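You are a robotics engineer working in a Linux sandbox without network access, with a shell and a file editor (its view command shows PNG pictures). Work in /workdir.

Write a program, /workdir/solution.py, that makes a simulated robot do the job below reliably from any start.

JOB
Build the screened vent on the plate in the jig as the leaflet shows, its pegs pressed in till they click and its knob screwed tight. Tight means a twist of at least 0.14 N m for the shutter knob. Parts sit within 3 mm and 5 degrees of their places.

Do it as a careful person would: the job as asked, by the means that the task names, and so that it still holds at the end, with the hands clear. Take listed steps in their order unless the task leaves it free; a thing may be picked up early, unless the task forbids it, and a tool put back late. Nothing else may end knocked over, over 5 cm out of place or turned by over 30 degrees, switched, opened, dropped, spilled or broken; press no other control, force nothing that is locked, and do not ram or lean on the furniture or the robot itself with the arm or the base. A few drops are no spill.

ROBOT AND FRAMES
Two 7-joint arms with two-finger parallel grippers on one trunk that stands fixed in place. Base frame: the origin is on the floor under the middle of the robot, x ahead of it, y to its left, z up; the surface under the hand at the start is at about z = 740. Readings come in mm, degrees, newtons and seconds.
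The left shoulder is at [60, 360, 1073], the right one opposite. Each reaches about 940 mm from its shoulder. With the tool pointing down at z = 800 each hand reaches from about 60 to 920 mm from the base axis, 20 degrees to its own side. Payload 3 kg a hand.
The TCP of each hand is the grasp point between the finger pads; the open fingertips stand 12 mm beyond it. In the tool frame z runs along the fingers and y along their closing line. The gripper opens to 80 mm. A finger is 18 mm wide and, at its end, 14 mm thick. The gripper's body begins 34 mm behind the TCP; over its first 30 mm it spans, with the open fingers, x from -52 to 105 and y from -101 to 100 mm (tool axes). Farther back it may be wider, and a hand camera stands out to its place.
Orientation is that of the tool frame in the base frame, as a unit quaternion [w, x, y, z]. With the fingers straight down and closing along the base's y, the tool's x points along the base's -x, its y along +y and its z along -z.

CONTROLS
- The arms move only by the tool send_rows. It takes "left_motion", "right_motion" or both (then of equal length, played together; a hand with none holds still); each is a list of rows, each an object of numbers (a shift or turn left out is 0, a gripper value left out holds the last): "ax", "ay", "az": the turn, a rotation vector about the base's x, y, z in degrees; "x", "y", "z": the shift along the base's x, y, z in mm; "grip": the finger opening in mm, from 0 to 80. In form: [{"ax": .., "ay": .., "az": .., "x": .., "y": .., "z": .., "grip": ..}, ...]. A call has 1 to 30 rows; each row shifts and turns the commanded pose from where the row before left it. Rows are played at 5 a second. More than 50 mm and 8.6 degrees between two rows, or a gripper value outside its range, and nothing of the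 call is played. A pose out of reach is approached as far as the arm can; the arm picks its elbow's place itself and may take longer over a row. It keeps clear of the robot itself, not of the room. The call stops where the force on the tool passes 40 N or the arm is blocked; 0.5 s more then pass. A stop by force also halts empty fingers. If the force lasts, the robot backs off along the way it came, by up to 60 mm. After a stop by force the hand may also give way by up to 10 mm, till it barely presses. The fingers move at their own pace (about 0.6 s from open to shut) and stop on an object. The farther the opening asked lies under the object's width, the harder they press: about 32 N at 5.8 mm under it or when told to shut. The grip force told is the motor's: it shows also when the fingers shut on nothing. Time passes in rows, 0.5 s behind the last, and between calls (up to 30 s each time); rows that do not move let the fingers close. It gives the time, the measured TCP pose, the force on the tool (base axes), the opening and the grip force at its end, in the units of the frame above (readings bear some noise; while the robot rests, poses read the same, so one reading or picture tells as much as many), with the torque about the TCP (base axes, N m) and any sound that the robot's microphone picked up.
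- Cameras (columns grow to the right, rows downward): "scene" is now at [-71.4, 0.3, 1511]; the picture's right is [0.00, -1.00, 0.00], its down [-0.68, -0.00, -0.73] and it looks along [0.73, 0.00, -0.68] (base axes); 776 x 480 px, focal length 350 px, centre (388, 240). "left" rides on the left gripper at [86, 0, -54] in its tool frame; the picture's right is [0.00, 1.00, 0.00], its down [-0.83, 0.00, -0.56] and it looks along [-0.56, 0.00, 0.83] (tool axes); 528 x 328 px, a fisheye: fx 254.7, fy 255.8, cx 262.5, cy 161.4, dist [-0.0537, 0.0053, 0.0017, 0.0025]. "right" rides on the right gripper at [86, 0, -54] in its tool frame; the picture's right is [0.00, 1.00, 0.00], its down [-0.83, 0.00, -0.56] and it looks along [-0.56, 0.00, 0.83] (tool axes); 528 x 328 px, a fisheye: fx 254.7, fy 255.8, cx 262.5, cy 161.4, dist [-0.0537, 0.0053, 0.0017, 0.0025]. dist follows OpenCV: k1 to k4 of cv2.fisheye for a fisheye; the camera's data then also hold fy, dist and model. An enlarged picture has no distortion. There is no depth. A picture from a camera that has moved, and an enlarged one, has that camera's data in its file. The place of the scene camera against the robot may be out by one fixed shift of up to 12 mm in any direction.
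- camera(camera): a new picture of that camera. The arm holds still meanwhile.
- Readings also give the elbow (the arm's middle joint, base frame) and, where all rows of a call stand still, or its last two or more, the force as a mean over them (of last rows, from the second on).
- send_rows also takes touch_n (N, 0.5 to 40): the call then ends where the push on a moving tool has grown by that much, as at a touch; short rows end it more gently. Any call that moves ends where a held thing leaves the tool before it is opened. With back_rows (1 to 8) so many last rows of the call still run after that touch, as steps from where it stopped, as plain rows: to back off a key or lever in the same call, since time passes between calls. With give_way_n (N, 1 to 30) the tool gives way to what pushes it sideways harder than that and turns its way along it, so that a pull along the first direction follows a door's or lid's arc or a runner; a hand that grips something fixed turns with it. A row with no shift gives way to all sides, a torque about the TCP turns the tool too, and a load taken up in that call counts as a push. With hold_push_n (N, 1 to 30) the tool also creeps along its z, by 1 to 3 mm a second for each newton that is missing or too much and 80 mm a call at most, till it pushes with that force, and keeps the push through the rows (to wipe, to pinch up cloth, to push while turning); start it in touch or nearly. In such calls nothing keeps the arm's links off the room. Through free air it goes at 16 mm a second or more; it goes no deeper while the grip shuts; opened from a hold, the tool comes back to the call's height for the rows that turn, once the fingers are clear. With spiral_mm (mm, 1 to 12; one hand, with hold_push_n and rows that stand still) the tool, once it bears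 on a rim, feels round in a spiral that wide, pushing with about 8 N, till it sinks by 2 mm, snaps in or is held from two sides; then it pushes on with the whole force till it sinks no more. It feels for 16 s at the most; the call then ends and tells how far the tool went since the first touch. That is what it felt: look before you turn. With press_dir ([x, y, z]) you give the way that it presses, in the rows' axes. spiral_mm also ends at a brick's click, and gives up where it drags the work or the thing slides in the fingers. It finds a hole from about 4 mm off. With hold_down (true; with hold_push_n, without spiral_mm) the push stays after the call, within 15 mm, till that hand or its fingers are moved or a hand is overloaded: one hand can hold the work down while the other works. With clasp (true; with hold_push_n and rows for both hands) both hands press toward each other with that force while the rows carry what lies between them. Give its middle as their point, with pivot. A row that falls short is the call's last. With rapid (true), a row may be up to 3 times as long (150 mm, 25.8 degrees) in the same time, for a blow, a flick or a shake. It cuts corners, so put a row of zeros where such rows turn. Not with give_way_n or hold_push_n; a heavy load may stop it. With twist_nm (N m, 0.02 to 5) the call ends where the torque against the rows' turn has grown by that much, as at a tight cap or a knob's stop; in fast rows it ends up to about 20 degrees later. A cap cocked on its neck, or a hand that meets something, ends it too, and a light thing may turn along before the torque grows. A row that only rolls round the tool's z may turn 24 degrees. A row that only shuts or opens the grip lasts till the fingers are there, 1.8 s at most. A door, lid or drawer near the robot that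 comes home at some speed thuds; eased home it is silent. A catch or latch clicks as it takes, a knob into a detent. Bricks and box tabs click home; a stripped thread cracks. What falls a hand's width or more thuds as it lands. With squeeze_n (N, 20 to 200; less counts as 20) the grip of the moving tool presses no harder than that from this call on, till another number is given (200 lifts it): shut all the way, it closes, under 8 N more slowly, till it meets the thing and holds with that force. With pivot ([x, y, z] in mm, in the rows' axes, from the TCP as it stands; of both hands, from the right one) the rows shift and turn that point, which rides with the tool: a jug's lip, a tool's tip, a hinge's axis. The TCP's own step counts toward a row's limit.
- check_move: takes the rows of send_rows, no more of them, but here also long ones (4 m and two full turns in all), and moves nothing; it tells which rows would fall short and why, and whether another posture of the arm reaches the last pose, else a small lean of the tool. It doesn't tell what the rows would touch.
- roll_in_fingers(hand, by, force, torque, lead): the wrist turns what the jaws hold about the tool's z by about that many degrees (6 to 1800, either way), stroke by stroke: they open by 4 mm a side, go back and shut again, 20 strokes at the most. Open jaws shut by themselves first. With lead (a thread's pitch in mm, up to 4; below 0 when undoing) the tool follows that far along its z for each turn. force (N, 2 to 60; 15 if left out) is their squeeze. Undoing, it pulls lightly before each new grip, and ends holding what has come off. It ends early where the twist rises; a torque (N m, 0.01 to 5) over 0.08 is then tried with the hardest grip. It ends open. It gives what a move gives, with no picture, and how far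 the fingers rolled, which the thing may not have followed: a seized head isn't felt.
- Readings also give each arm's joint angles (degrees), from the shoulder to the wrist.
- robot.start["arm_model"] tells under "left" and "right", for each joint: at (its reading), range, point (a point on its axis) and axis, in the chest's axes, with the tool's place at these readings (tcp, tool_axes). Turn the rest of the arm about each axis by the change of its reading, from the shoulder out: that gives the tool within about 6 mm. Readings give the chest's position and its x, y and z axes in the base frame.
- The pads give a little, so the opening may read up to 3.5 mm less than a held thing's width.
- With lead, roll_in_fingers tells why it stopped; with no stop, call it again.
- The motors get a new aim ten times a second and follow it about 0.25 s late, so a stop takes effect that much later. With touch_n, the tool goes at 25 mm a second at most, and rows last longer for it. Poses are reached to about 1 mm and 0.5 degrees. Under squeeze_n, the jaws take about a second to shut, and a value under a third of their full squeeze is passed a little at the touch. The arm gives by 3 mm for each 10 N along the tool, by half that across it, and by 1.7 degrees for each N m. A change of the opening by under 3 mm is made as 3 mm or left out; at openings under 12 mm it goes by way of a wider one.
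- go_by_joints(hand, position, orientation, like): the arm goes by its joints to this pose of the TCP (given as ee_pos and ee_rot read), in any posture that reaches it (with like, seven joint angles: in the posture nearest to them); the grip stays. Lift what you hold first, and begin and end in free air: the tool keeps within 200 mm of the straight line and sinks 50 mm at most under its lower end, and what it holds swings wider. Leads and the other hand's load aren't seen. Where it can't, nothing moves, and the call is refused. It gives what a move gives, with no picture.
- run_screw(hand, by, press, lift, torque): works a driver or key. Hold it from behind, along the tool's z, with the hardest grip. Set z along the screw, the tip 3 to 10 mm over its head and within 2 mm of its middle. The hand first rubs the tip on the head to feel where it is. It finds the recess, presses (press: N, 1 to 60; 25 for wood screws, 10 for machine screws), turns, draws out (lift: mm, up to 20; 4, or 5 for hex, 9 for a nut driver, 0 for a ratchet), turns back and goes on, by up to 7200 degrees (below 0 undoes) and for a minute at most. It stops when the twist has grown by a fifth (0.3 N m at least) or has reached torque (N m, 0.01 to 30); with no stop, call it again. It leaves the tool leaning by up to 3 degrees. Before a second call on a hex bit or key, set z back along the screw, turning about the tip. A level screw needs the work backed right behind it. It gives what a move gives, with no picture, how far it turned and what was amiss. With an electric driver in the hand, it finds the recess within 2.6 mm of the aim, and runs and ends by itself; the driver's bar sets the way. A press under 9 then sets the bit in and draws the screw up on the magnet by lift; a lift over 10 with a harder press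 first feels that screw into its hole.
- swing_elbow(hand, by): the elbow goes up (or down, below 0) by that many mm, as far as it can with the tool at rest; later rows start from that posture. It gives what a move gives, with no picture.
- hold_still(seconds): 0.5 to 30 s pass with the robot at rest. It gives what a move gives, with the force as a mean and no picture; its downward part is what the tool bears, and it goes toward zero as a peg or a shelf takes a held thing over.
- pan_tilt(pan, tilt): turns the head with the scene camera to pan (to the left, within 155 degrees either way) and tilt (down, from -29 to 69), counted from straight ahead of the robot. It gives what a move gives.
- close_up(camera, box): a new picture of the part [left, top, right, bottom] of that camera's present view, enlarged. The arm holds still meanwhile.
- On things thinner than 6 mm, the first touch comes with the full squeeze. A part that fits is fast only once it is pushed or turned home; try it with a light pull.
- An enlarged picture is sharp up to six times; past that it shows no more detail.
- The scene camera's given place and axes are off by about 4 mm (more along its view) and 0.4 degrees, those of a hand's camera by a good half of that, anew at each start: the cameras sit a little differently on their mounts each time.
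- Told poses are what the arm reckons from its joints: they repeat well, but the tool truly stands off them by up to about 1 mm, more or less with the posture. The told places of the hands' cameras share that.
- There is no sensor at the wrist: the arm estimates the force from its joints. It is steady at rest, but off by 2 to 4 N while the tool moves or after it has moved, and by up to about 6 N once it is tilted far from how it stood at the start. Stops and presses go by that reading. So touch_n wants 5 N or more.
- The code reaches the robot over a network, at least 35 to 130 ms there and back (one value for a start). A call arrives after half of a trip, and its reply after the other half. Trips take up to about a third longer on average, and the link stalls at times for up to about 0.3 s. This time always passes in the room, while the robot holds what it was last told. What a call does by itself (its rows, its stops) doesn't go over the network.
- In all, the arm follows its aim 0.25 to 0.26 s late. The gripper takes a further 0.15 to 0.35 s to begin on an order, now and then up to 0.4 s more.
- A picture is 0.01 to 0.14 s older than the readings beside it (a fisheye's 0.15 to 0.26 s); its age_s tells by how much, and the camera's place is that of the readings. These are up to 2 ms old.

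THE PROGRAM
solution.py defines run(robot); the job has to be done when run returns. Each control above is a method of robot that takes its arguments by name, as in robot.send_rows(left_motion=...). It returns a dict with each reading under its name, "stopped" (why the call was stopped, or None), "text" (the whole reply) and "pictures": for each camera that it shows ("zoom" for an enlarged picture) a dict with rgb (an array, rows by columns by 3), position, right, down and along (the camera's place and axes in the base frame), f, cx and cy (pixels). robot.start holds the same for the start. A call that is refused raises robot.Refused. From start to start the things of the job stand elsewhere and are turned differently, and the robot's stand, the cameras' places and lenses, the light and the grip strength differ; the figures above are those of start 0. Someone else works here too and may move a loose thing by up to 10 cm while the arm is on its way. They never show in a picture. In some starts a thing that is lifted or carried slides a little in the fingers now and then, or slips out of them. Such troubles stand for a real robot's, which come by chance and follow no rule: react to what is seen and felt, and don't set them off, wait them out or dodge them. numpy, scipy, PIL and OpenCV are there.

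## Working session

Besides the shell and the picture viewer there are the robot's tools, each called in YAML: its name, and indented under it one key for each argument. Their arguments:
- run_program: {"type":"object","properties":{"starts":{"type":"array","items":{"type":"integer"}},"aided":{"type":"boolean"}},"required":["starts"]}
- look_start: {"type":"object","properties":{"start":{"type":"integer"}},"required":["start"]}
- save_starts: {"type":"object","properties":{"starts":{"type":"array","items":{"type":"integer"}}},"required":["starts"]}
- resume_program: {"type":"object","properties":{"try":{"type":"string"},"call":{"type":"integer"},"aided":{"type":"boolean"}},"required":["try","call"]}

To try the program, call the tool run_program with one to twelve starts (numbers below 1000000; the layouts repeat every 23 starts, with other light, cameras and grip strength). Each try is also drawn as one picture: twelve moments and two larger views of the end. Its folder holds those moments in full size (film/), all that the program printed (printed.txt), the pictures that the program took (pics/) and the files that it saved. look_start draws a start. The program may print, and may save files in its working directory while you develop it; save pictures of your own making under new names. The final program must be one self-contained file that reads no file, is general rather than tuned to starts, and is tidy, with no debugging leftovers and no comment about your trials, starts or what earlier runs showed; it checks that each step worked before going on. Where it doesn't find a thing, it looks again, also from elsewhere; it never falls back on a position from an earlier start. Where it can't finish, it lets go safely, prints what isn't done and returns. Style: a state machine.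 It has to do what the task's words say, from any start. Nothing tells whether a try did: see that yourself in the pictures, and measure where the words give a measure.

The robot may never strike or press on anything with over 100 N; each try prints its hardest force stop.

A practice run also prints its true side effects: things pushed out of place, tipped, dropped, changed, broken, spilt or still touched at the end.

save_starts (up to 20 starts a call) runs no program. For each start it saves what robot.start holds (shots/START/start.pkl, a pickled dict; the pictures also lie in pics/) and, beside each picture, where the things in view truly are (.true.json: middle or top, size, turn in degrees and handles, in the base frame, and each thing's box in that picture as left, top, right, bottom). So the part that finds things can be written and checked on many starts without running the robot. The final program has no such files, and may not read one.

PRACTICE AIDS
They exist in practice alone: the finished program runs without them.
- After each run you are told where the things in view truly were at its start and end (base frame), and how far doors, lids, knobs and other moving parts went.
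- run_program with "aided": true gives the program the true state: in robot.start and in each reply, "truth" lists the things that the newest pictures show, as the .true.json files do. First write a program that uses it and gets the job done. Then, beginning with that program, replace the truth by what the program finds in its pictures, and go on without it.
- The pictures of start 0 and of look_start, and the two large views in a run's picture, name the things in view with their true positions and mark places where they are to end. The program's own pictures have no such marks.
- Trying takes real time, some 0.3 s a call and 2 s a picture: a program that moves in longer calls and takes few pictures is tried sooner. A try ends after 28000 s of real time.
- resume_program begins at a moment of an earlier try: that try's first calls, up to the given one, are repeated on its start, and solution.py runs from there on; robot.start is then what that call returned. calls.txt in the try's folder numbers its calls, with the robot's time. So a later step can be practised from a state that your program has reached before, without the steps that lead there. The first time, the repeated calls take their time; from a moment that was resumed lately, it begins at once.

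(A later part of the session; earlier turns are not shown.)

```bash
cd /workdir && cat src/h_job.py
```

```text
# ---------------------------------------------------------------- the job

POCKET_DEEP, SHUTTER_BACK = 5.5, 1.2
PEG_STARTED, PRESS_FORCE = 14.0, 33.0
STUD_TOP, KNOB_SEAT, KNOB_STARTED = SHUTTER_THICK + STUD_HIGH, SHUTTER_THICK - 1, 6.5
THREAD_PITCH, THREAD_TURN, STROKE = 1.0, 6.2 * 360, 100.0
TIGHT_TWIST, JAM_TWIST = 0.3, 0.9
MOST_VISITS = 12


class State(enum.Enum):
    SURVEY = "finding the jig"
    SCREEN = "the screen"
    SHUTTER = "the shutter"
    CLEAR = "clearing the room round the jig"
    FAR_GUIDE = "the far guide"
    NEAR_GUIDE = "the near guide"
    PEGS = "the pegs"
    KNOB = "the knob"
    TIGHTEN = "tightening the knob"
    CHECK = "the last check"
    DONE = "done"


class Seat:
    """Where a part belongs in the jig's frame, turned by any of the yaws, and the part that was last put there."""

    def __init__(self, shape, place, yaws):
        self.shape, self.place, self.yaws = shape, np.array(place, float), yaws
        self.part, self.pushes, self.clicked = None, 0, False

    @property
    def started(self):
        return bool(self.part and self.part.started)

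    def goals(self, plate, shift=(0, 0, 0), tips=(0,)):
        """Poses in which the part may be let go, with their costs; it may be tipped outward where reach asks for it."""
        lift = self.shape.boxes.half[0, 1] * np.sin(np.radians(tips))
        return [(plate @ pose(self.place + shift + Z * up, turn(Y * -tip) @ turn(Z * yaw)), 0.55 * tip)
                for yaw in self.yaws for tip, up in zip(tips, lift)]

    def offsets(self, t):
        """How far the corners of a long part, or the origin of a round one, lie from the seat at pose t."""
        marks = self.shape.boxes.corners()[0] * (not self.shape.turned)
        return min((apply(t, marks) - apply(seat, marks) for seat, _ in self.goals(np.eye(4))), key=np.linalg.norm)


def seated_fit(shape, place, last, views, blockers, level):
    """Fits a part on its seat, from the seat's place and the part's last pose; like edges may lie close together."""
    if shape.turned:
        return best_of(fit(shape, pose((x, y, place[2] + up)), views, blockers, (3, 3, 4, 0, 0, 0))
                       for x, y in (place[:2], last[:2, 3]) for up in range(0, 25, 4))
    if level:
        return best_of(fit(shape, last @ pose(X * by), views, blockers, (3, 3, 1, 0, 0, 1)) for by in range(-32, 33, 4))
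    found = settle(shape, last, views, blockers)
    if shape is not SCREEN:
        return found
    rim = pose((*found.pose[:2, 3], place[2] + POCKET_DEEP / 2), turn(Z * heading(found.pose[:3, 0])))
    starts = [rim @ pose((by, 0, up), turn(Y * pitch))
              for by in np.arange(-10, 11, 2.5) for up, pitch in ((-2.7, 0), (0, -2), (0, 2), (2.7, 0))]
    return best_of([found, *(fit(shape, t, views, blockers, (3, 3, 2, 2, 2, 2), 2) for t in starts)])


class Job:
    """The steps of the job. Each does a piece of work, or sees that it is done, and gives the next state."""

    def __init__(self, robot):
        self.bench = Bench(Link(robot))
        self.handling = Handling(self.bench)
        self.screen = Seat(SCREEN, (0, 0, -POCKET_DEEP), (90, -90))
        self.shutter = Seat(SHUTTER, (0, 0, 0), (90, -90))
        self.far_guide, self.near_guide = Seat(GUIDE, (GUIDE_X, 0, 0), (-90,)), Seat(GUIDE, (-GUIDE_X, 0, 0), (90,))
        self.pegs = [Seat(PEG, (a * HOLE_X, b * HOLE_Y, GUIDE_THICK + PEG_HEAD / 2), range(0, 360, 10))
                     for a in (1, -1) for b in SIDES]
        self.knob, self.turn_left = Seat(KNOB, (0, 0, KNOB_SEAT), (0,)), THREAD_TURN

    @property
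    def jig(self):
        return self.bench.all(JIG)[0]

    def see_plate(self, views):
        """The plate's pose as it appears in the views; once the guides hide much of it, they help to tell."""
        guides = [seat.part for seat in (self.far_guide, self.near_guide) if seat.part and seat.part.built_in]
        shape, fitted = (JIG_WITH_GUIDES, guides) if len(guides) == 2 else (JIG, [])
        found = fit(shape, self.jig.pose, views, self.bench.blockers(self.jig, *fitted), (3, 3, 2, 0, 0, 0.3))
        return found.pose if found.score > 0.25 else self.jig.pose

    def holds(self, seat, limits, shift=(0, 0, 0), level=False):
        """Looks whether the part that was put on a seat sits there, within the limits along the plate's axes.

        It also notes whether the part is at least started. A part that is held down is known to be level.
        """
        part = seat.part
        if part is None:
            return False
        views = [self.bench.look_down(apply(self.jig.pose, seat.place), max(seat.shape.radius + 30, 70), **way)
                 for way in (FIRST_VIEW, SECOND_VIEW)]
        plate = self.see_plate(views)
        last = plate @ inverse(self.jig.pose) @ part.pose
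        found = seated_fit(seat.shape, apply(plate, seat.place), last, views, self.bench.blockers(part), level)
        offsets = np.abs(seat.offsets(inverse(plate) @ found.pose) - shift).max(0)
        log('holds', fmt(found), offsets.round(1), 'plate', (plate - self.jig.pose)[:3, 3].round(1), truth(seat.shape.name, found.pose[:3, 3]))
        part.started = (found.score > 0.8 * HABITS[seat.shape].least_score
                        and np.all(offsets < (12, 28 if level else 12, 26)))
        part.built_in = part.started and np.all(offsets < limits)
        if part.started:
            part.pose, part.rough, part.missing = self.jig.pose @ inverse(plate) @ found.pose, False, False
        if part.built_in and not seat.shape.turned:
            height = apply(self.jig.pose, seat.place)[2]
            part.pose = pose((*part.pose[:2, 3], height), turn(Z * heading(part.pose[:3, 0])))
        return part.built_in

    def bring(self, seat, grasps, goals):
        """Fetches the handiest part for a seat; gives the plan."""
        def handiness(part):
            plan = self.handling.plan_direct(part, grasps, goals, self.handling.endings(part, grasps, goals))
            return plan.cost, part.middle[0]

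        parts = [part for part in self.bench.all(seat.shape) if not part.built_in]
        if not parts:
            raise Trouble(f"a {seat.shape.name} is missing")
        return self.handling.fetch(min(parts, key=handiness) if len(parts) > 1 else parts[0], grasps, goals)

    def hover(self, plan, height, tolerance):
        """Holds the part at a height over its goal."""
        self.bench.travel(plan.hand, raised(plan.goal @ plan.hand.grasp, 25))
        self.handling.line_up(plan.hand, self.jig, raised(inverse(self.jig.pose) @ plan.goal, height), tolerance)

    def leave(self, seat, plan):
        for other in (self.far_guide, self.near_guide, *self.pegs):
            if other.part is plan.hand.part:
                other.part = None
        seat.part, seat.pushes, seat.clicked = plan.hand.part, 0, False
        seat.part.started = True
        self.handling.let_go(plan.hand, plan.opening)

    def survey(self):
        for hand in self.bench.hands:
            self.bench.park(hand)
            hand.calibrate()
        self.bench.survey()
        return State.SCREEN

    def point_at(self, point, without, height):
        """Brings shut fingers to a height over a point; gives the hand."""
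        plan = self.handling.plan_at(pose(point), pointing_poses(), without)
        hand, tool = plan.hand, plan.goal @ plan.grasp
        self.bench.travel(hand, raised(tool, height + 15))
        hand.grip(0)
        hand.correct(raised(tool, height), 5)
        return hand

    def rub_in(self, seat, across):
        """Slides a part that rests on a rim to its seat, under a light finger that then sways along and across."""
        part = seat.part
        lack = (apply(self.jig.pose, seat.place) - part.pose[:3, 3]) * [1, 1, 0]
        top = apply(part.pose, Z * 2 * part.shape.boxes.half[0, 2])
        hand = self.point_at(np.maximum(top, (-np.inf, -np.inf, self.jig.pose[2, 3] + 1)), [part], 8)
        hand.move(raised(hand.aim, -18), 1.5, touch_n=6)
        hand.move(raised(hand.aim, -1.5), 1.5)
        hand.move(shifted(hand.aim, lack + unit(lack)), 1.0)
        log('dragged', fmt(hand.tool), hand.reading('contact_force'), truth(part.shape.name, top))
        hand.rub(across * X, 2.5 * Y, 1.5)
        log('rubbed', fmt(hand.tool), hand.reading('contact_force'), truth(part.shape.name, top))
        hand.move(raised(hand.aim, HOVER), 12)
        part.pose = shifted(part.pose, lack)
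        seat.pushes += 1

    def fit_screen(self):
        """The screen's height shows poorly; the more often it has been rubbed in, the less is asked of that."""
        if self.holds(self.screen, (1.6, 1.6, min(2.4 + self.screen.pushes, 5.5))):
            return State.SHUTTER
        if self.screen.started and self.screen.pushes < 6:
            self.rub_in(self.screen, 2.5)
            return State.SCREEN
        plan = self.bring(self.screen, bar_grasps(SCREEN, (3.2,)), self.screen.goals(self.jig.pose, Z * 4.3))
        self.hover(plan, 6, 0.8)
        self.handling.lower(plan.hand, plan.goal[2, 3])
        plan.hand.rub(2.2 * X, 2.2 * Y, 3)
        self.leave(self.screen, plan)
        return State.SCREEN

    def fit_shutter(self):
        """The shutter goes down a little toward the robot, which leaves more room for the far guide."""
        if self.holds(self.shutter, (2.6, 6, 5.5), -2 * SHUTTER_BACK * X):
            return State.CLEAR
        goals = self.shutter.goals(self.jig.pose, -SHUTTER_BACK * X)
        plan = self.bring(self.shutter, bar_grasps(SHUTTER, (8, 6)), goals)
        self.hover(plan, 4, 0.7)
        self.handling.lower(plan.hand, plan.goal[2, 3])
        self.leave(self.shutter, plan)
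        return State.SHUTTER

    def peg_task(self, seat):
        return peg_grasps_to_insert(), seat.goals(self.jig.pose, Z * (PEG_LONG - PEG_HEAD - PEG_STARTED))

    def knob_task(self):
        """The knob is best held with the camera high, since it then tells best how far the knob is from the stud."""
        return round_grasps(20, 31, range(-30, 31, 10), (30,)), [
            (self.jig.pose @ pose(self.knob.place + Z * KNOB_STARTED, turn(Z * yaw)), 0) for yaw in range(0, 360, 45)]

    def clear(self):
        """Small parts beside the jig are moved away while the hand can still get at them."""
        self.bench.take_stock([])
        for part in self.bench.all(PEG) + self.bench.all(KNOB):
            if self.jig.boxes.distance(part.middle).min() < 70:
                seat = min(self.pegs, key=lambda seat: np.linalg.norm(apply(self.jig.pose, seat.place) - part.middle))
                self.handling.clear_away(part, *(self.peg_task(seat) if part.shape is PEG else self.knob_task()))
                return State.CLEAR
        return State.FAR_GUIDE

    def slide_shutter(self, height, width, to_guide=False):
        """Takes the shutter by its stud or knob and slides it to the middle, and on to the far guide if asked."""
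        part, (away, along) = self.shutter.part, self.jig.pose[:3, :2].T
        grasps = round_grasps(SHUTTER_THICK + height, width, range(-30, 31, 10))
        plan = self.handling.plan_at(part.pose, grasps, [part, self.knob.part])
        hand = plan.hand
        self.bench.travel(hand, raised(part.pose @ plan.grasp, 30))
        view = hand.look(part.boxes.grown(25).corners())
        seen = self.handling.see_thing(view, part, part.pose).pose
        middle = seen[:3, 3] + self.jig.pose[:3, 3] - part.pose[:3, 3]
        hand.grip(plan.opening)
        hand.shift(view.tool, seen @ plan.grasp, 4, touch_n=9)
        hand.grip(0)
        for _ in range(4):
            seen = self.handling.see_thing(hand.look(part.boxes.grown(25).corners()), part, seen).pose
            lack = (middle - seen[:3, 3]) @ along
            log('slide lack', round(lack, 1), truth('shutter'))
            if abs(lack) < 0.7:
                break
            before = hand.tool
            hand.move(shifted(hand.aim, lack * along), 1.5, rest=1, touch_n=12)
            seen = shifted(seen, hand.tool[:3, 3] - before[:3, 3])
        if to_guide:
            hand.move(shifted(hand.aim, ((middle - seen[:3, 3]) @ away + 5.5) * away), 1.0, touch_n=8)
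        part.pose = pose(self.jig.pose[:3, 3], part.pose[:3, :3])
        hand.grip(plan.opening)
        hand.move(raised(hand.aim, HOVER), 12)

    def guide_task(self, seat):
        inward = -np.sign(seat.place[0])
        tips = (0, 4, 8, 11) if inward < 0 else (0,)
        return bar_grasps(GUIDE, (5.5,)), seat.goals(self.jig.pose, 0.9 * inward * X, tips)

    def take_off_stray_guide(self, seat):
        for part in self.bench.all(GUIDE):
            on_jig = self.jig.boxes.distance(part.middle).min() < 20 and part.middle[2] > self.jig.pose[2, 3]
            if on_jig and not part.built_in:
                self.handling.clear_away(part, *self.guide_task(seat))

    def put_guide(self, seat):
        plan = self.bring(seat, *self.guide_task(seat))
        hand, outward, along = plan.hand, np.sign(seat.place[0]) * self.jig.pose[:3, 0], self.jig.pose[:3, 1]
        self.hover(plan, 14, 0.7)
        over, sways = hand.tool, [(sway * along, 0.2 * sway * outward) for sway in (2.5, 3.5)]
        for aside in (0, 1.3, -1.0):
            if aside:
                hand.correct(shifted(over, aside * outward), 2, touch_n=8)
            if self.handling.feel_in(hand, plan.goal[2, 3], 6, sways, 3) <= 6:
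                hand.move(raised(hand.aim, 0.7), 1.0)
                hand.move(shifted(hand.aim, 4.5 * outward), 1.0, rest=1, touch_n=11)
                self.leave(seat, plan)
                return
        raise Trouble("the guide does not go down between the posts")

    def guide_holds(self, seat):
        """Looks whether a guide sits right; one that is only started is rubbed in, or else taken off."""
        while not self.holds(seat, (1.8, 2, 5)):
            if not seat.started or seat.pushes >= 2:
                self.take_off_stray_guide(seat)
                return False
            self.rub_in(seat, 0)
        return True

    def fit_far_guide(self):
        if self.guide_holds(self.far_guide):
            return State.NEAR_GUIDE
        if not self.holds(self.shutter, (3, 7, 5.5), -2 * SHUTTER_BACK * X):
            return State.SHUTTER
        self.put_guide(self.far_guide)
        return State.FAR_GUIDE

    def fit_near_guide(self):
        if self.guide_holds(self.near_guide):
            return State.PEGS
        if not self.holds(self.shutter, (10, 28, 4), level=True):
            return State.SHUTTER
        self.slide_shutter(3, 6, to_guide=True)
        self.put_guide(self.near_guide)
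        return State.NEAR_GUIDE

    def start_peg(self, seat):
        """Stands a peg in its hole."""
        plan = self.bring(seat, *self.peg_task(seat))
        hand, guide = plan.hand, (self.far_guide if seat.place[0] > 0 else self.near_guide).part
        self.bench.travel(hand, shifted(plan.goal @ hand.grasp, 25 * Z - 22 * plan.goal[:3, 0]))
        view = self.handling.see_held(hand, 25)
        seen = best_of(self.handling.see_thing(view, guide, guide.pose @ pose(X * by), hand) for by in (0, -4, 4)).pose
        mouth = min((apply(seen, (a * HOLE_Y, GUIDE_HOLE, GUIDE_THICK)) for a in SIDES),
                    key=lambda point: np.linalg.norm(point - plan.goal[:3, 3]))
        target = pose(mouth + Z * (PEG_TIP + 4), plan.goal[:3, :3]) @ hand.grasp
        hand.shift(view.tool, target, 8, touch_n=8)
        for aside in (0, 3.5, -3.5):
            hand.correct(shifted(target, aside * plan.goal[:3, 0]), 2, touch_n=8)
            floor = mouth[2] + PEG_TIP - PEG_STARTED
            if self.handling.feel_in(hand, floor, 5.5, [(2 * X, 2 * Y)], 2, pace=2, beyond=3) <= 5.5:
                self.leave(seat, plan)
                return
        raise Trouble("the peg does not find its hole")

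    def press_peg(self, seat):
        """Presses a peg home with the shut fingers, and listens for the click."""
        hand = self.point_at(apply(self.jig.pose, seat.place + Z * (PEG_HEAD / 2 + 0.5)), [seat.part], 28)
        self.bench.link.heard.clear()
        hand.move(raised(hand.aim, -44), 2, touch_n=PRESS_FORCE + 2 * min(seat.pushes, 2))
        log('pressed', hand.tool[:3, 3].round(1), self.bench.link.heard)
        hand.move(raised(hand.aim, HOVER), 12)
        seat.pushes += 1
        seat.clicked |= bool(self.bench.link.heard & {"snap", "click"})

    def fit_pegs(self):
        """A peg counts as home when it has clicked and is down, or stays quite down under three presses."""
        seat = next((seat for seat in self.pegs if not (seat.part and seat.part.built_in)), None)
        if seat is None:
            return State.KNOB
        if not self.holds(seat, (3, 3, 3.5 if seat.clicked else 2 if seat.pushes >= 3 else 0)):
            (self.press_peg if seat.started else self.start_peg)(seat)
        return State.PEGS

    def knob_on_stud(self, height):
        """Looks how far the shutter has slid, and whether the knob is on its stud and at most that high."""
        if not self.holds(self.shutter, (10, 28, 5), level=True):
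            raise Trouble("the shutter is not seen in its place")
        self.knob.place[1] = apply(inverse(self.jig.pose), self.shutter.part.pose[:3, 3])[1]
        return self.holds(self.knob, (6, 6, height))

    def fit_knob(self):
        if self.knob_on_stud(KNOB_STARTED + 3):
            return State.TIGHTEN
        plan = self.bring(self.knob, *self.knob_task())
        hand, members = plan.hand, [seat.part for seat in (self.shutter, self.far_guide, self.near_guide)]
        shutter = Thing(SHUTTER_IN_GUIDES, self.jig.pose @ pose(self.knob.place * Y, turn(Z * 90)), members)
        goal = pose(Z * (STUD_TOP + 3), shutter.pose[:3, :3].T @ plan.goal[:3, :3])
        self.bench.travel(hand, raised(shutter.pose @ goal @ hand.grasp, 20))
        self.handling.line_up(hand, shutter, goal, 0.6)
        sways = [(sway * X, sway * Y) for sway in (1.5, 2.5, 3.5)]
        if not -4 < self.handling.feel_in(hand, plan.goal[2, 3], 2.5, sways, 2.5, pace=1.0) <= 2.5:
            raise Trouble("the knob does not go onto the stud")
        self.leave(self.knob, plan)
        self.turn_left = THREAD_TURN
        return State.KNOB

    def plan_strokes(self, knob):
        """The hand, and its grasp in the knob's frame, that can turn the knob through a whole stroke."""
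        grasps, plans = round_grasps(20, 31, range(-24, 25, 6)), []
        stroke = [knob @ pose(rotation=turn(-Z * by)) for by in np.linspace(0, STROKE, 6)]
        for hand in self.bench.hands:
            costs = grasps.costs + sum(self.handling.rate(hand, grasps, self.knob.part, t) for t in stroke)
            rolls = [hand.posture(t @ grasps.tools)[3] for t in (stroke[0], stroke[-1])]
            costs[np.abs(rolls[1] - rolls[0]) > STROKE + 60] = np.inf
            i = costs.argmin()
            plans.append(Plan(costs[i], hand, grasps.tools[i], 31, grasps.openings[i], knob))
        if np.isinf(cheapest(plans).cost):
            raise Trouble("no hand can turn the knob")
        return cheapest(plans)

    def stroke(self, plan, axis, angle, turn_pace, twist):
        """Takes the knob, turns it and lets go; gives how far the hand turned and whether the twist stopped it."""
        hand, thread = plan.hand, max(self.turn_left, 0) * THREAD_PITCH / 360
        start = pose((*axis[:2], self.jig.pose[2, 3] + KNOB_SEAT + thread)) @ plan.grasp
        hand.correct(start, 30, turn_pace=8.2)
        if apart(hand.tool, start)[0] > 1.2:
            hand.correct(start, 2)
        hand.grip(0)
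        if abs(hand.gap - 30) > 3:
            raise Trouble("the fingers missed the knob")
        before, push = hand.tool, 1.5 if self.turn_left > THREAD_TURN - 400 else 0.3
        stopped = hand.follow([shifted(turned(hand.aim, -Z * angle * share, axis), -Z * push * share)
                               for share in np.linspace(0.05, 1, 20)], turn_pace=turn_pace, twist_nm=twist)
        made = apart(before, hand.tool)[1]
        log('stroke', round(self.turn_left), round(made), truth('knob'), truth('shutter'))
        self.turn_left -= made
        hand.grip(plan.opening)
        return made, bool(stopped)

    def tighten(self):
        """Runs the knob down its whole thread, and then on till two slow strokes in a row soon meet the twist.

        The arm's own friction can pass for that twist, so it is not heeded earlier. The pads slip on a tight knob.
        """
        part = self.knob.part
        plan = self.plan_strokes(pose(part.pose[:3, 3]))
        hand, firm = plan.hand, 0
        self.bench.travel(hand, raised(plan.goal @ plan.grasp, HOVER))
        view = hand.look(part.boxes.grown(60).corners())
        axis = self.handling.see_thing(view, part, part.pose).pose[:3, 3]
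        hand.grip(plan.opening)
        hand.shift(view.tool, pose(axis) @ plan.grasp, 5, touch_n=9)
        for _ in range(45):
            if self.turn_left > 0:
                self.stroke(plan, axis, min(STROKE, self.turn_left + 5), 7.5, JAM_TWIST)
                continue
            made, stopped = self.stroke(plan, axis, STROKE / 2, 2, TIGHT_TWIST * (1 if self.turn_left > -150 else 0.7))
            firm = firm + 1 if stopped and made < 25 else 0
            if firm == 2:
                hand.move(raised(hand.aim, HOVER), 12)
                return State.CHECK
        raise Trouble("the knob does not get tight")

    def check(self):
        """Turning the knob slides the shutter, so that is brought back to the middle before all is looked over."""
        if not self.holds(self.shutter, (10, 1.1 if self.shutter.pushes < 2 else 1.8, 5), level=True):
            if not self.shutter.started:
                raise Trouble("the shutter is not seen in its place")
            self.slide_shutter(20, 31)
            self.shutter.pushes += 1
            return State.CHECK
        if not all(self.holds(seat, (3, 3, 3.5)) for seat in self.pegs):
            return State.PEGS
        return State.DONE if self.knob_on_stud(3.5) else State.KNOB

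    def step(self, state):
        return {State.SURVEY: self.survey, State.SCREEN: self.fit_screen, State.SHUTTER: self.fit_shutter,
                State.CLEAR: self.clear, State.FAR_GUIDE: self.fit_far_guide, State.NEAR_GUIDE: self.fit_near_guide,
                State.PEGS: self.fit_pegs, State.KNOB: self.fit_knob, State.TIGHTEN: self.tighten,
                State.CHECK: self.check}[state]()

    def regain(self):
        """After trouble: gets both hands empty and clear and looks over the loose parts; tells whether that worked."""
        for _ in range(3):
            with reported("getting clear"):
                for hand in self.bench.hands:
                    self.handling.recover(hand)
                if len(self.bench.all(JIG)) and not self.jig.rough:
                    self.bench.take_stock(self.bench.loose())
                return True
        return False

    def withdraw(self):
        for hand in self.bench.hands:
            with reported("withdrawing"):
                if hand.part:
                    self.handling.lower(hand, TABLE_HEIGHT, 3)
                    self.handling.let_go(hand, hand.gap + 8)
                self.bench.park(hand)

    def work(self, state=State.SURVEY):
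        """Runs the steps; a step that makes no headway in several visits ends the job."""
        visits = collections.Counter()
        while state is not State.DONE:
            progress = state, sum(thing.built_in for thing in self.bench.things)
            visits[progress] += 1
            if visits[progress] > MOST_VISITS:
                break
            with reported(state.value):
                state = self.step(state)
                continue
            if not self.regain():
                break
            state = State.KNOB if state is State.TIGHTEN else state
        self.withdraw()
        left = [later.value for later in State][list(State).index(state):-1]
        print("Not done: " + ", ".join(left) if left else "The vent is built.")


def run(robot):
    Job(robot).work()
```

```bash
cd /workdir && cat src/d_arms.py src/f_grasps.py
```

```text
# ---------------------------------------------------------------- arms


class Trouble(Exception):
    """A step that did not work."""


class OutOfReach(Trouble):
    """A move that the arm could not finish from its posture."""


@contextlib.contextmanager
def reported(step):
    """Prints the trouble that ends a step, instead of passing it on."""
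    try:
        yield
    except Trouble as trouble:
        print(f"{step}: {trouble}")
        log('TROUBLE', trouble)


EASY_JOINTS = [0, 0, 0, 130, 0, 50, 0]
SHOULDER = np.array([60, 360, 1073.0])
UPPER_ARM, FOREARM, FOREARM_KINK, WRIST_BACK, WRIST_ASIDE = 326.6, 392.8, 12.1, 207.0, 88.0
LONGEST_STRETCH = 714.0
DOWN = np.diag([-1.0, 1.0, -1.0])
PICTURE_SIZES = {"scene": (776, 480), "left": (528, 328), "right": (528, 328)}


def leaning(yaw, lean=0.0, toward=0.0):
    """A tool that points down, turned by the yaw, with its tip then leaned toward a heading."""
    return turn(np.cross(direction(toward), Z) * lean) @ turn(Z * yaw) @ DOWN


def camera_pose(picture):
    axes = np.column_stack([picture["right"], picture["down"], picture["along"]])
    return pose(picture["position"], Rotation.from_matrix(axes).as_matrix())


class Link:
    """The robot, with its newest readings."""

    def __init__(self, robot):
        self.robot, self.readings, self.lenses = robot, robot.start, robot.start["pictures"]
        self.heard = set()

    def call(self, control, **arguments):
        try:
            self.readings = getattr(self.robot, control)(**arguments)
        except self.robot.Refused as refusal:
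            raise Trouble(f"{control} was refused: {refusal}") from refusal
        self.heard |= {sound for sound in ("click", "snap", "crack") if sound in str(self.readings.get("heard"))}
        return self.readings

    def zoom(self, name, camera, points):
        """An enlarged picture that takes in the points, from the camera at the given pose."""
        lens, size = self.lenses[name], np.array(PICTURE_SIZES[name])
        local = apply(inverse(camera), points)
        if "dist" in lens:
            angle = np.arctan2(np.hypot(local[:, :1], local[:, 1:2]), local[:, 2:])
            uv = unit(local[:, :2]) * angle * (1 + lens["dist"][0] * angle ** 2 + lens["dist"][1] * angle ** 4)
        else:
            uv = local[:, :2] / np.maximum(local[:, 2:], 1)
        uv = uv * lens["f"] + [lens["cx"], lens["cy"]]
        box = np.concatenate([np.clip(uv.min(0), 0, size - 40), np.clip(uv.max(0), 40, size)])
        try:
            return self.robot.close_up(camera=name, box=[int(edge) for edge in box])["pictures"]["zoom"]
        except self.robot.Refused as refusal:
            raise Trouble(f"no picture: {refusal}") from refusal


class Hand:
    """One arm with its gripper and camera."""

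    def __init__(self, link, side):
        self.link, self.side, self.sign = link, side, 1 if side == "left" else -1
        self.shoulder = SHOULDER * [1, self.sign, 1]
        self.home = pose((380, 540 * self.sign, 980), DOWN)
        self.aim, self.camera_error = self.tool, np.eye(4)
        self.part, self.grasp = None, None

    def reading(self, name):
        return np.array(self.link.readings[f"{self.side}_{name}"], float)

    @property
    def tool(self):
        return pose(self.reading("ee_pos"), Rotation.from_quat(np.roll(self.reading("ee_rot"), -1)).as_matrix())

    @property
    def gap(self):
        return float(self.reading("finger_gap"))

    @property
    def load(self):
        """The boxes of what the hand holds, in the tool frame."""
        return self.part.shape.boxes.at(inverse(self.grasp)) if self.part else NOTHING

    def outward(self, point):
        return heading(point - self.shoulder)

    def posture(self, tools):
        """With the elbow up: shoulder-to-wrist distance, the wrist's bend, its sideways part, and its roll."""
        tools = np.reshape(tools, (-1, 4, 4))
        along = tools[:, :3, 2]
        flange = tools[:, :3, 3] - WRIST_BACK * along - self.shoulder
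        out = unit(flange * [1, 1, 0])
        ahead = unit(out - (along - Z) * dot(out, along) / np.maximum(1 - along[:, 2:], 1e-3))
        across, offset = np.cross(along, ahead), ahead
        for _ in range(3):
            wrist = flange - WRIST_ASIDE * offset
            stretch = np.linalg.norm(wrist, axis=1, keepdims=True)
            line_of_arm = wrist / stretch
            cosine = (FOREARM ** 2 + stretch ** 2 - UPPER_ARM ** 2) / (2 * FOREARM * stretch)
            dip = np.arccos(np.clip(cosine, -1, 1)) + np.radians(FOREARM_KINK)
            forearm = line_of_arm * np.cos(dip) - unit(Z - line_of_arm * line_of_arm[:, 2:]) * np.sin(dip)
            bend, aside = dot(forearm, ahead), dot(forearm, across)
            offset = unit(ahead * (np.maximum(bend, 0) + 0.15) + across * aside)
        roll = self.sign * heading(np.einsum("kji,kj->ki", tools[:, :3, :3], -offset))
        return stretch[:, 0], bend[:, 0], aside[:, 0], wrap(roll + 45) - 45

    def strain(self, tools):
        """How awkward each pose is for the arm: 0 is easy, infinite is out of reach."""
        stretch, bend, aside, roll = self.posture(tools)
        possible = ((stretch < LONGEST_STRETCH) & (stretch > 250) & (np.abs(roll + 45) < 152)
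                    & ((bend > 0.05) | (self.sign * aside > 0.08)))
        cost = (np.maximum(stretch - 700, 0) / 10) ** 2 + (np.maximum(np.abs(roll + 45) - 130, 0) / 20) ** 2
        return np.where(possible, cost + 4 * np.maximum(-bend, 0), np.inf)

    def play(self, rows, **options):
        """Sends rows; gives the reason if they were stopped."""
        for first in range(0, len(rows), 30):
            reply = self.link.call("send_rows", **{f"{self.side}_motion": rows[first:first + 30]}, **options)
            if reply["stopped"]:
                self.aim = self.tool
                return reply["stopped"]
        return None

    def follow(self, path, pace=30.0, turn_pace=7.5, rest=0, **options):
        """Moves through closely spaced poses, easing in and out; the paces are per row."""
        path = np.array([self.aim, *path])
        shifts, turns = (np.linalg.norm(step, axis=1) for step in steps(path))
        clock = np.append(0, np.cumsum(np.maximum(shifts / pace, turns / turn_pace) + 1e-9))
        count = int(np.ceil(clock[-1])) + 2
        speeds = np.minimum(np.minimum(np.arange(count), np.arange(count)[::-1]) * 0.4 + 0.3, 1)
        places = np.interp(np.cumsum(speeds) / speeds.sum() * clock[-1], clock, np.arange(len(path)))
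        firsts = np.minimum(places.astype(int), len(path) - 2)
        poses = [between(path[i], path[i + 1], place - i)[0] for i, place in zip(firsts, places)]
        rows = [dict(zip(("x", "y", "z", "ax", "ay", "az"), map(float, step)))
                for step in np.hstack(steps([self.aim, *poses]))]
        self.aim = path[-1]
        return self.play(rows + [{}] * rest, **options)

    def move(self, target, pace=30.0, **options):
        return self.follow([target], pace, **options)

    def shift(self, start, target, pace, **options):
        """Moves the tool, which was found to stand at the start, by what it lacks of the target."""
        return self.move(target @ inverse(start) @ self.aim, pace, rest=1, **options)

    def correct(self, target, pace, **options):
        return self.shift(self.tool, target, pace, **options)

    def rub(self, first, second, sink):
        """Swings the tool round an ellipse with the given half axes, about its aim, while the aim sinks."""
        shares = np.linspace(0, 1, 73)[1:, None]
        swing = np.sin(6 * np.pi * shares) * first + np.cos(6 * np.pi * shares) * second
        shifts = swing * np.minimum(1, 5 * np.minimum(shares, 1 - shares)) - Z * sink * np.minimum(1, 0.5 + shares)
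        stopped = self.follow([shifted(self.aim, shift) for shift in shifts], 1.6)
        if stopped:
            raise Trouble(stopped)

    def check_hold(self):
        if self.gap < 3:
            raise Trouble(f"the {self.part.shape.name} has left the fingers")

    def route(self, target, obstacles):
        """The lowest and straightest way to the target that keeps within reach and clear of the obstacles."""
        boxes, shares, ways = hand_boxes(self.gap) + self.load, np.linspace(0, 1, 31), []
        for rise, pull, spin in itertools.product((0, 20, 45, 80, 130), (0, 60, 150, 260), (0, -1, 1)):
            across = between(raised(self.aim, rise), raised(target, rise), shares, spin)
            inward = unit((self.shoulder - across[:, :3, 3]) * [1, 1, 0])
            across[:, :3, 3] += inward * pull * np.sin(np.pi * shares)[:, None]
            if np.abs(np.diff(self.posture(across)[3])).max() > 150:
                continue
            faults = (np.isinf(self.strain(across[1:-1])).sum()
                      + 3 * (12 - boxes.clearance(across, obstacles, 12).min()))
            ways.append((faults, [*across, target]))
            if not faults:
                break
        faults, way = min(ways, key=lambda entry: entry[0], default=(np.inf, None))
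        if faults > 30:
            raise Trouble("there is no free way")
        return way

    @property
    def wound_up(self):
        """Whether the upper arm has gone round into a posture that leaves its joints little room."""
        return np.abs(self.reading("joint angles")[[0, 2]]).max() > 105

    def unwind(self):
        """Goes home by the joints, into an easy posture."""
        self.link.call("go_by_joints", hand=self.side, position=self.home[:3, 3].tolist(), like=EASY_JOINTS,
                       orientation=np.roll(Rotation.from_matrix(self.home[:3, :3]).as_quat(), 1).tolist())
        self.aim = self.tool

    def travel(self, target, obstacles):
        if abs(np.prod(np.sin(np.radians(self.reading("joint angles")[1:3])))) > 0.3:
            self.link.call("swing_elbow", hand=self.side, by=200)
        self.aim = self.tool
        stopped = self.follow(self.route(target, obstacles), 22 if self.part else 45, rest=1)
        distance, angle = apart(self.tool, target)
        log('joints', self.side, self.reading("joint angles").round().tolist(), np.round(self.posture(self.tool), 2).ravel().tolist())
        if stopped or distance > 10 or angle > 4:
            self.aim = self.tool
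            raise (Trouble(stopped) if stopped else OutOfReach(f"the {self.side} hand fell short by {distance:.0f} mm"))

    def grip(self, opening):
        rows = [{"grip": float(np.clip(opening, 0, 80))}]
        if self.play(rows):
            self.play(rows)

    def look(self, points):
        """An enlarged view of the points, as far as they lie within 38 degrees of their middle."""
        camera = self.tool @ CAMERA_MOUNT @ self.camera_error
        rays = unit(np.reshape(points, (-1, 3)) - camera[:3, 3])
        middle = unit(rays.mean(0))
        rays = [turn(least_turn(middle, ray) * min(1, 38 / (angle_between(middle, ray) + 1e-6))) @ middle
                for ray in rays]
        picture = self.link.zoom(self.side, camera, camera[:3, 3] + rays)
        told = camera_pose(picture)
        tool = told @ inverse(CAMERA_MOUNT)
        return View(picture, told @ self.camera_error, (finger_boxes(self.gap).grown(0.7) + PALM).at(tool), tool)

    def calibrate(self):
        """Finds how the camera sits on its mount from where it sees the fingertips, if they show well enough."""
        self.camera_error = np.eye(4)
        fingers, freedom = finger_shape(self.gap), (3, 3, 4, 0.25, 0.25, 0.25)
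        corners = [Boxes.spanning((-11, 11, side * (self.gap / 2 - 4), side * (self.gap / 2 + 20), -10, 14)).corners()
                   for side in SIDES]
        pictures = [self.link.zoom(self.side, CAMERA_MOUNT, box[0]) for box in corners]
        views = [View(picture, np.eye(4)) for picture in pictures]
        best = best_of(fit(fingers, pose(guess), views, freedom=freedom, reach=1.5)
                       for guess in itertools.product((-3, 0, 3), (-3, 0, 3), (-5, 0, 5)))
        best = fit(fingers, best.pose, views, freedom=freedom, reach=0.8)
        if best.score > 0.45:
            self.camera_error = inverse(best.pose)
        log('calibrated', round(best.score, 2))

# ---------------------------------------------------------------- grasps

TIP_CENTRE, TIP_RADIUS = np.array([0, 0, 7.0]), 4.5
BODY = PALM + WRIST + CAMERA_BODY


class Grasps(NamedTuple):
    """Tool poses in a part's frame, the part's width there, the opening to come with, and what each costs."""
    tools: np.ndarray
    widths: np.ndarray
    openings: np.ndarray
    costs: np.ndarray

    @classmethod
    def of(cls, entries):
        return cls(*(np.array(column) for column in zip(*entries)))

    def best(self, costs, count):
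        """The cheapest few at the given costs."""
        order = np.argsort(costs)[:count]
        order = order[np.isfinite(costs[order])]
        return Grasps(self.tools[order], self.widths[order], self.openings[order], costs[order])


class Plan(NamedTuple):
    """Which hand takes a part how, and the pose that it is to bring it to."""
    cost: float = np.inf
    hand: Hand = None
    grasp: np.ndarray = None
    width: float = 0.0
    opening: float = 0.0
    goal: np.ndarray = None


def cheapest(plans):
    return min(plans, key=lambda plan: plan.cost, default=Plan())


def alike(tools, tool):
    """Which of the tool poses put the fingers about where the given one does."""
    return ((np.linalg.norm(tools[:, :3, 3] - tool[:3, 3], axis=1) < 9)
            & (np.abs(tools[:, :3, 1] @ tool[:3, 1]) > np.cos(np.radians(12))))


def fingertips_at(point, rotation):
    """The tool pose that has the lowest line of the pads at the point."""
    drop = TIP_RADIUS + 4.25 * abs(rotation[2, 0])
    return pose(np.add(point, Z * drop) - rotation @ TIP_CENTRE, rotation)


def bar_grasps(shape, depths, rolls=(0,)):
    """Grasps across a long part's width, leaning about the closing line.

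    The first depth is the best, and so are grasps from which the hand's camera looks down on an end of the part.
    """
    length, width, high = 2 * shape.boxes.half[0]
    entries = []
    for share, lean, flip, depth, roll in itertools.product(
            np.clip(np.linspace(-0.45, 0.45, 11), -0.42, 0.42), range(-40, 41, 10), (0, 180), depths, rolls):
        tool = fingertips_at((share * length, 0, high - depth), turn(X * roll) @ turn(Y * lean) @ turn(Z * flip) @ DOWN)
        marks = apply(inverse(tool @ CAMERA_MOUNT), [(side * (length / 2 - 25), 0, high) for side in SIDES])
        blind = not any(abs(down) < 0.55 * ahead for _, down, ahead in marks) or (tool @ CAMERA_MOUNT)[2, 3] < 55
        cost = (share / 0.25) ** 2 + (lean / 28) ** 2 + (roll / 6) ** 2 + 2 * (1 - depth / depths[0]) + 1.5 * blind
        entries += [(tool, width, width + slack, cost + (slack < 8)) for slack in (5, 9)]
    return Grasps.of(entries)


def round_grasps(height, width, leans, best_leans=(0,)):
    """Grasps of something round that stands upright, with the fingertips at that height; a lean raises the camera."""
    return Grasps.of((fingertips_at(Z * height, turn(Z * yaw) @ turn(Y * lean) @ DOWN), width, width + slack,
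                      min(((lean - best) / 24) ** 2 for best in best_leans) + (slack < 8))
                     for yaw in range(0, 360, 15) for lean in leans for slack in (6, 12))


def peg_grasps_to_insert():
    """Grasps of the head that slant toward the tip, with the camera behind the head."""
    back = inverse(lying(PEG, (0, 0), 0))
    return Grasps.of((back @ fingertips_at((-1, 0, TABLE_HEIGHT + 1.5), turn(Y * lean) @ turn(Z * 180) @ DOWN),
                      16, 16 + slack, ((lean - 28) / 8) ** 2 + (slack < 8))
                     for lean in (22, 28, 32) for slack in (6, 10))


def peg_grasps_to_carry(peg):
    """Grasps of a lying peg by its head, by its shank or, more or less askew, by its two ends."""
    holds = [(Z * z, depth, skew, width, width + abs(skew) / 4, (skew / 14) ** 2 + 1.5 * (depth < 6))
             for z, width, depth in ((0, 16, 6), (0, 16, 3.5), (-13, 8, 4.3), (-20, 8, 3.3)) for skew in (-20, 0, 20)]
    holds += [((0, aside + np.clip(skew / 10, -2, 2), -15), 4.3, skew + 90, PEG_LONG - (skew / 17) ** 2,
               PEG_LONG - (skew / 17) ** 2, 2 + (skew / 18) ** 2 + abs(aside) / 3)
              for skew in range(-40, 41, 5) for aside in (-4, -2, 0, 2, 4) if abs(aside) <= 5 - abs(skew) / 8]
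    entries, back, along = [], inverse(peg), heading(peg[:3, 2])
    for (middle, depth, yaw, width, span, cost), lean, flip, slack in itertools.product(
            holds, (-45, -30, -15, 0, 15, 30, 45), (0, 180), (6, 10)):
        rotation = turn(Z * (along + yaw)) @ turn(Y * lean) @ turn(Z * flip) @ DOWN
        point = np.maximum(apply(peg, middle) - Z * depth, (-np.inf, -np.inf, TABLE_HEIGHT + 1))
        tool = back @ fingertips_at(point, rotation)
        entries.append((tool, width, span + slack, cost + (lean / 28) ** 2 + (slack < 8)))
    return Grasps.of(entries)


def rate(hand, grasps, t, obstacles, own):
    """The cost of each grasp of a part at pose t, by reach and clearance; infinite where it cannot be made."""
    tools = t @ grasps.tools
    costs = hand.strain(tools) if len(tools) else np.zeros(0)
    for opening in np.unique(grasps.openings):
        some = np.isfinite(costs) & (grasps.openings == opening)
        if some.any():
            fingers = finger_boxes(opening)
            below = fingers.clearance(tools[some], obstacles, 1)
            aside = fingers.clearance(raised(tools[some], 4), obstacles, 4)
            body = BODY.clearance(tools[some], obstacles + own.at(t), 14)
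            costs[some] += np.where((below > 0.1) & (aside > 0.8) & (body > 2.5),
                                    0.7 * (4 - aside) + ((14 - body) / 8) ** 2, np.inf)
    return costs


def pointing_poses(sides=(0,)):
    """Poses that have the lowest point of the shut fingers (side 0), or of one open finger, at the origin."""
    entries = []
    for yaw, lean, side in itertools.product(range(0, 360, 15), (-30, -20, -12, 0, 12, 20, 28, 34, 40), sides):
        rotation = turn(Z * yaw) @ turn(Y * lean) @ DOWN
        tip = rotation[:, 0] * [4.25, 4.25, 0] * np.sign(lean) + 47 * side * rotation[:, 1]
        entries.append((fingertips_at(tip, rotation), 14 if side else 28, 80 * abs(side), (lean / 20) ** 2 + abs(side)))
    return Grasps.of(entries)
```

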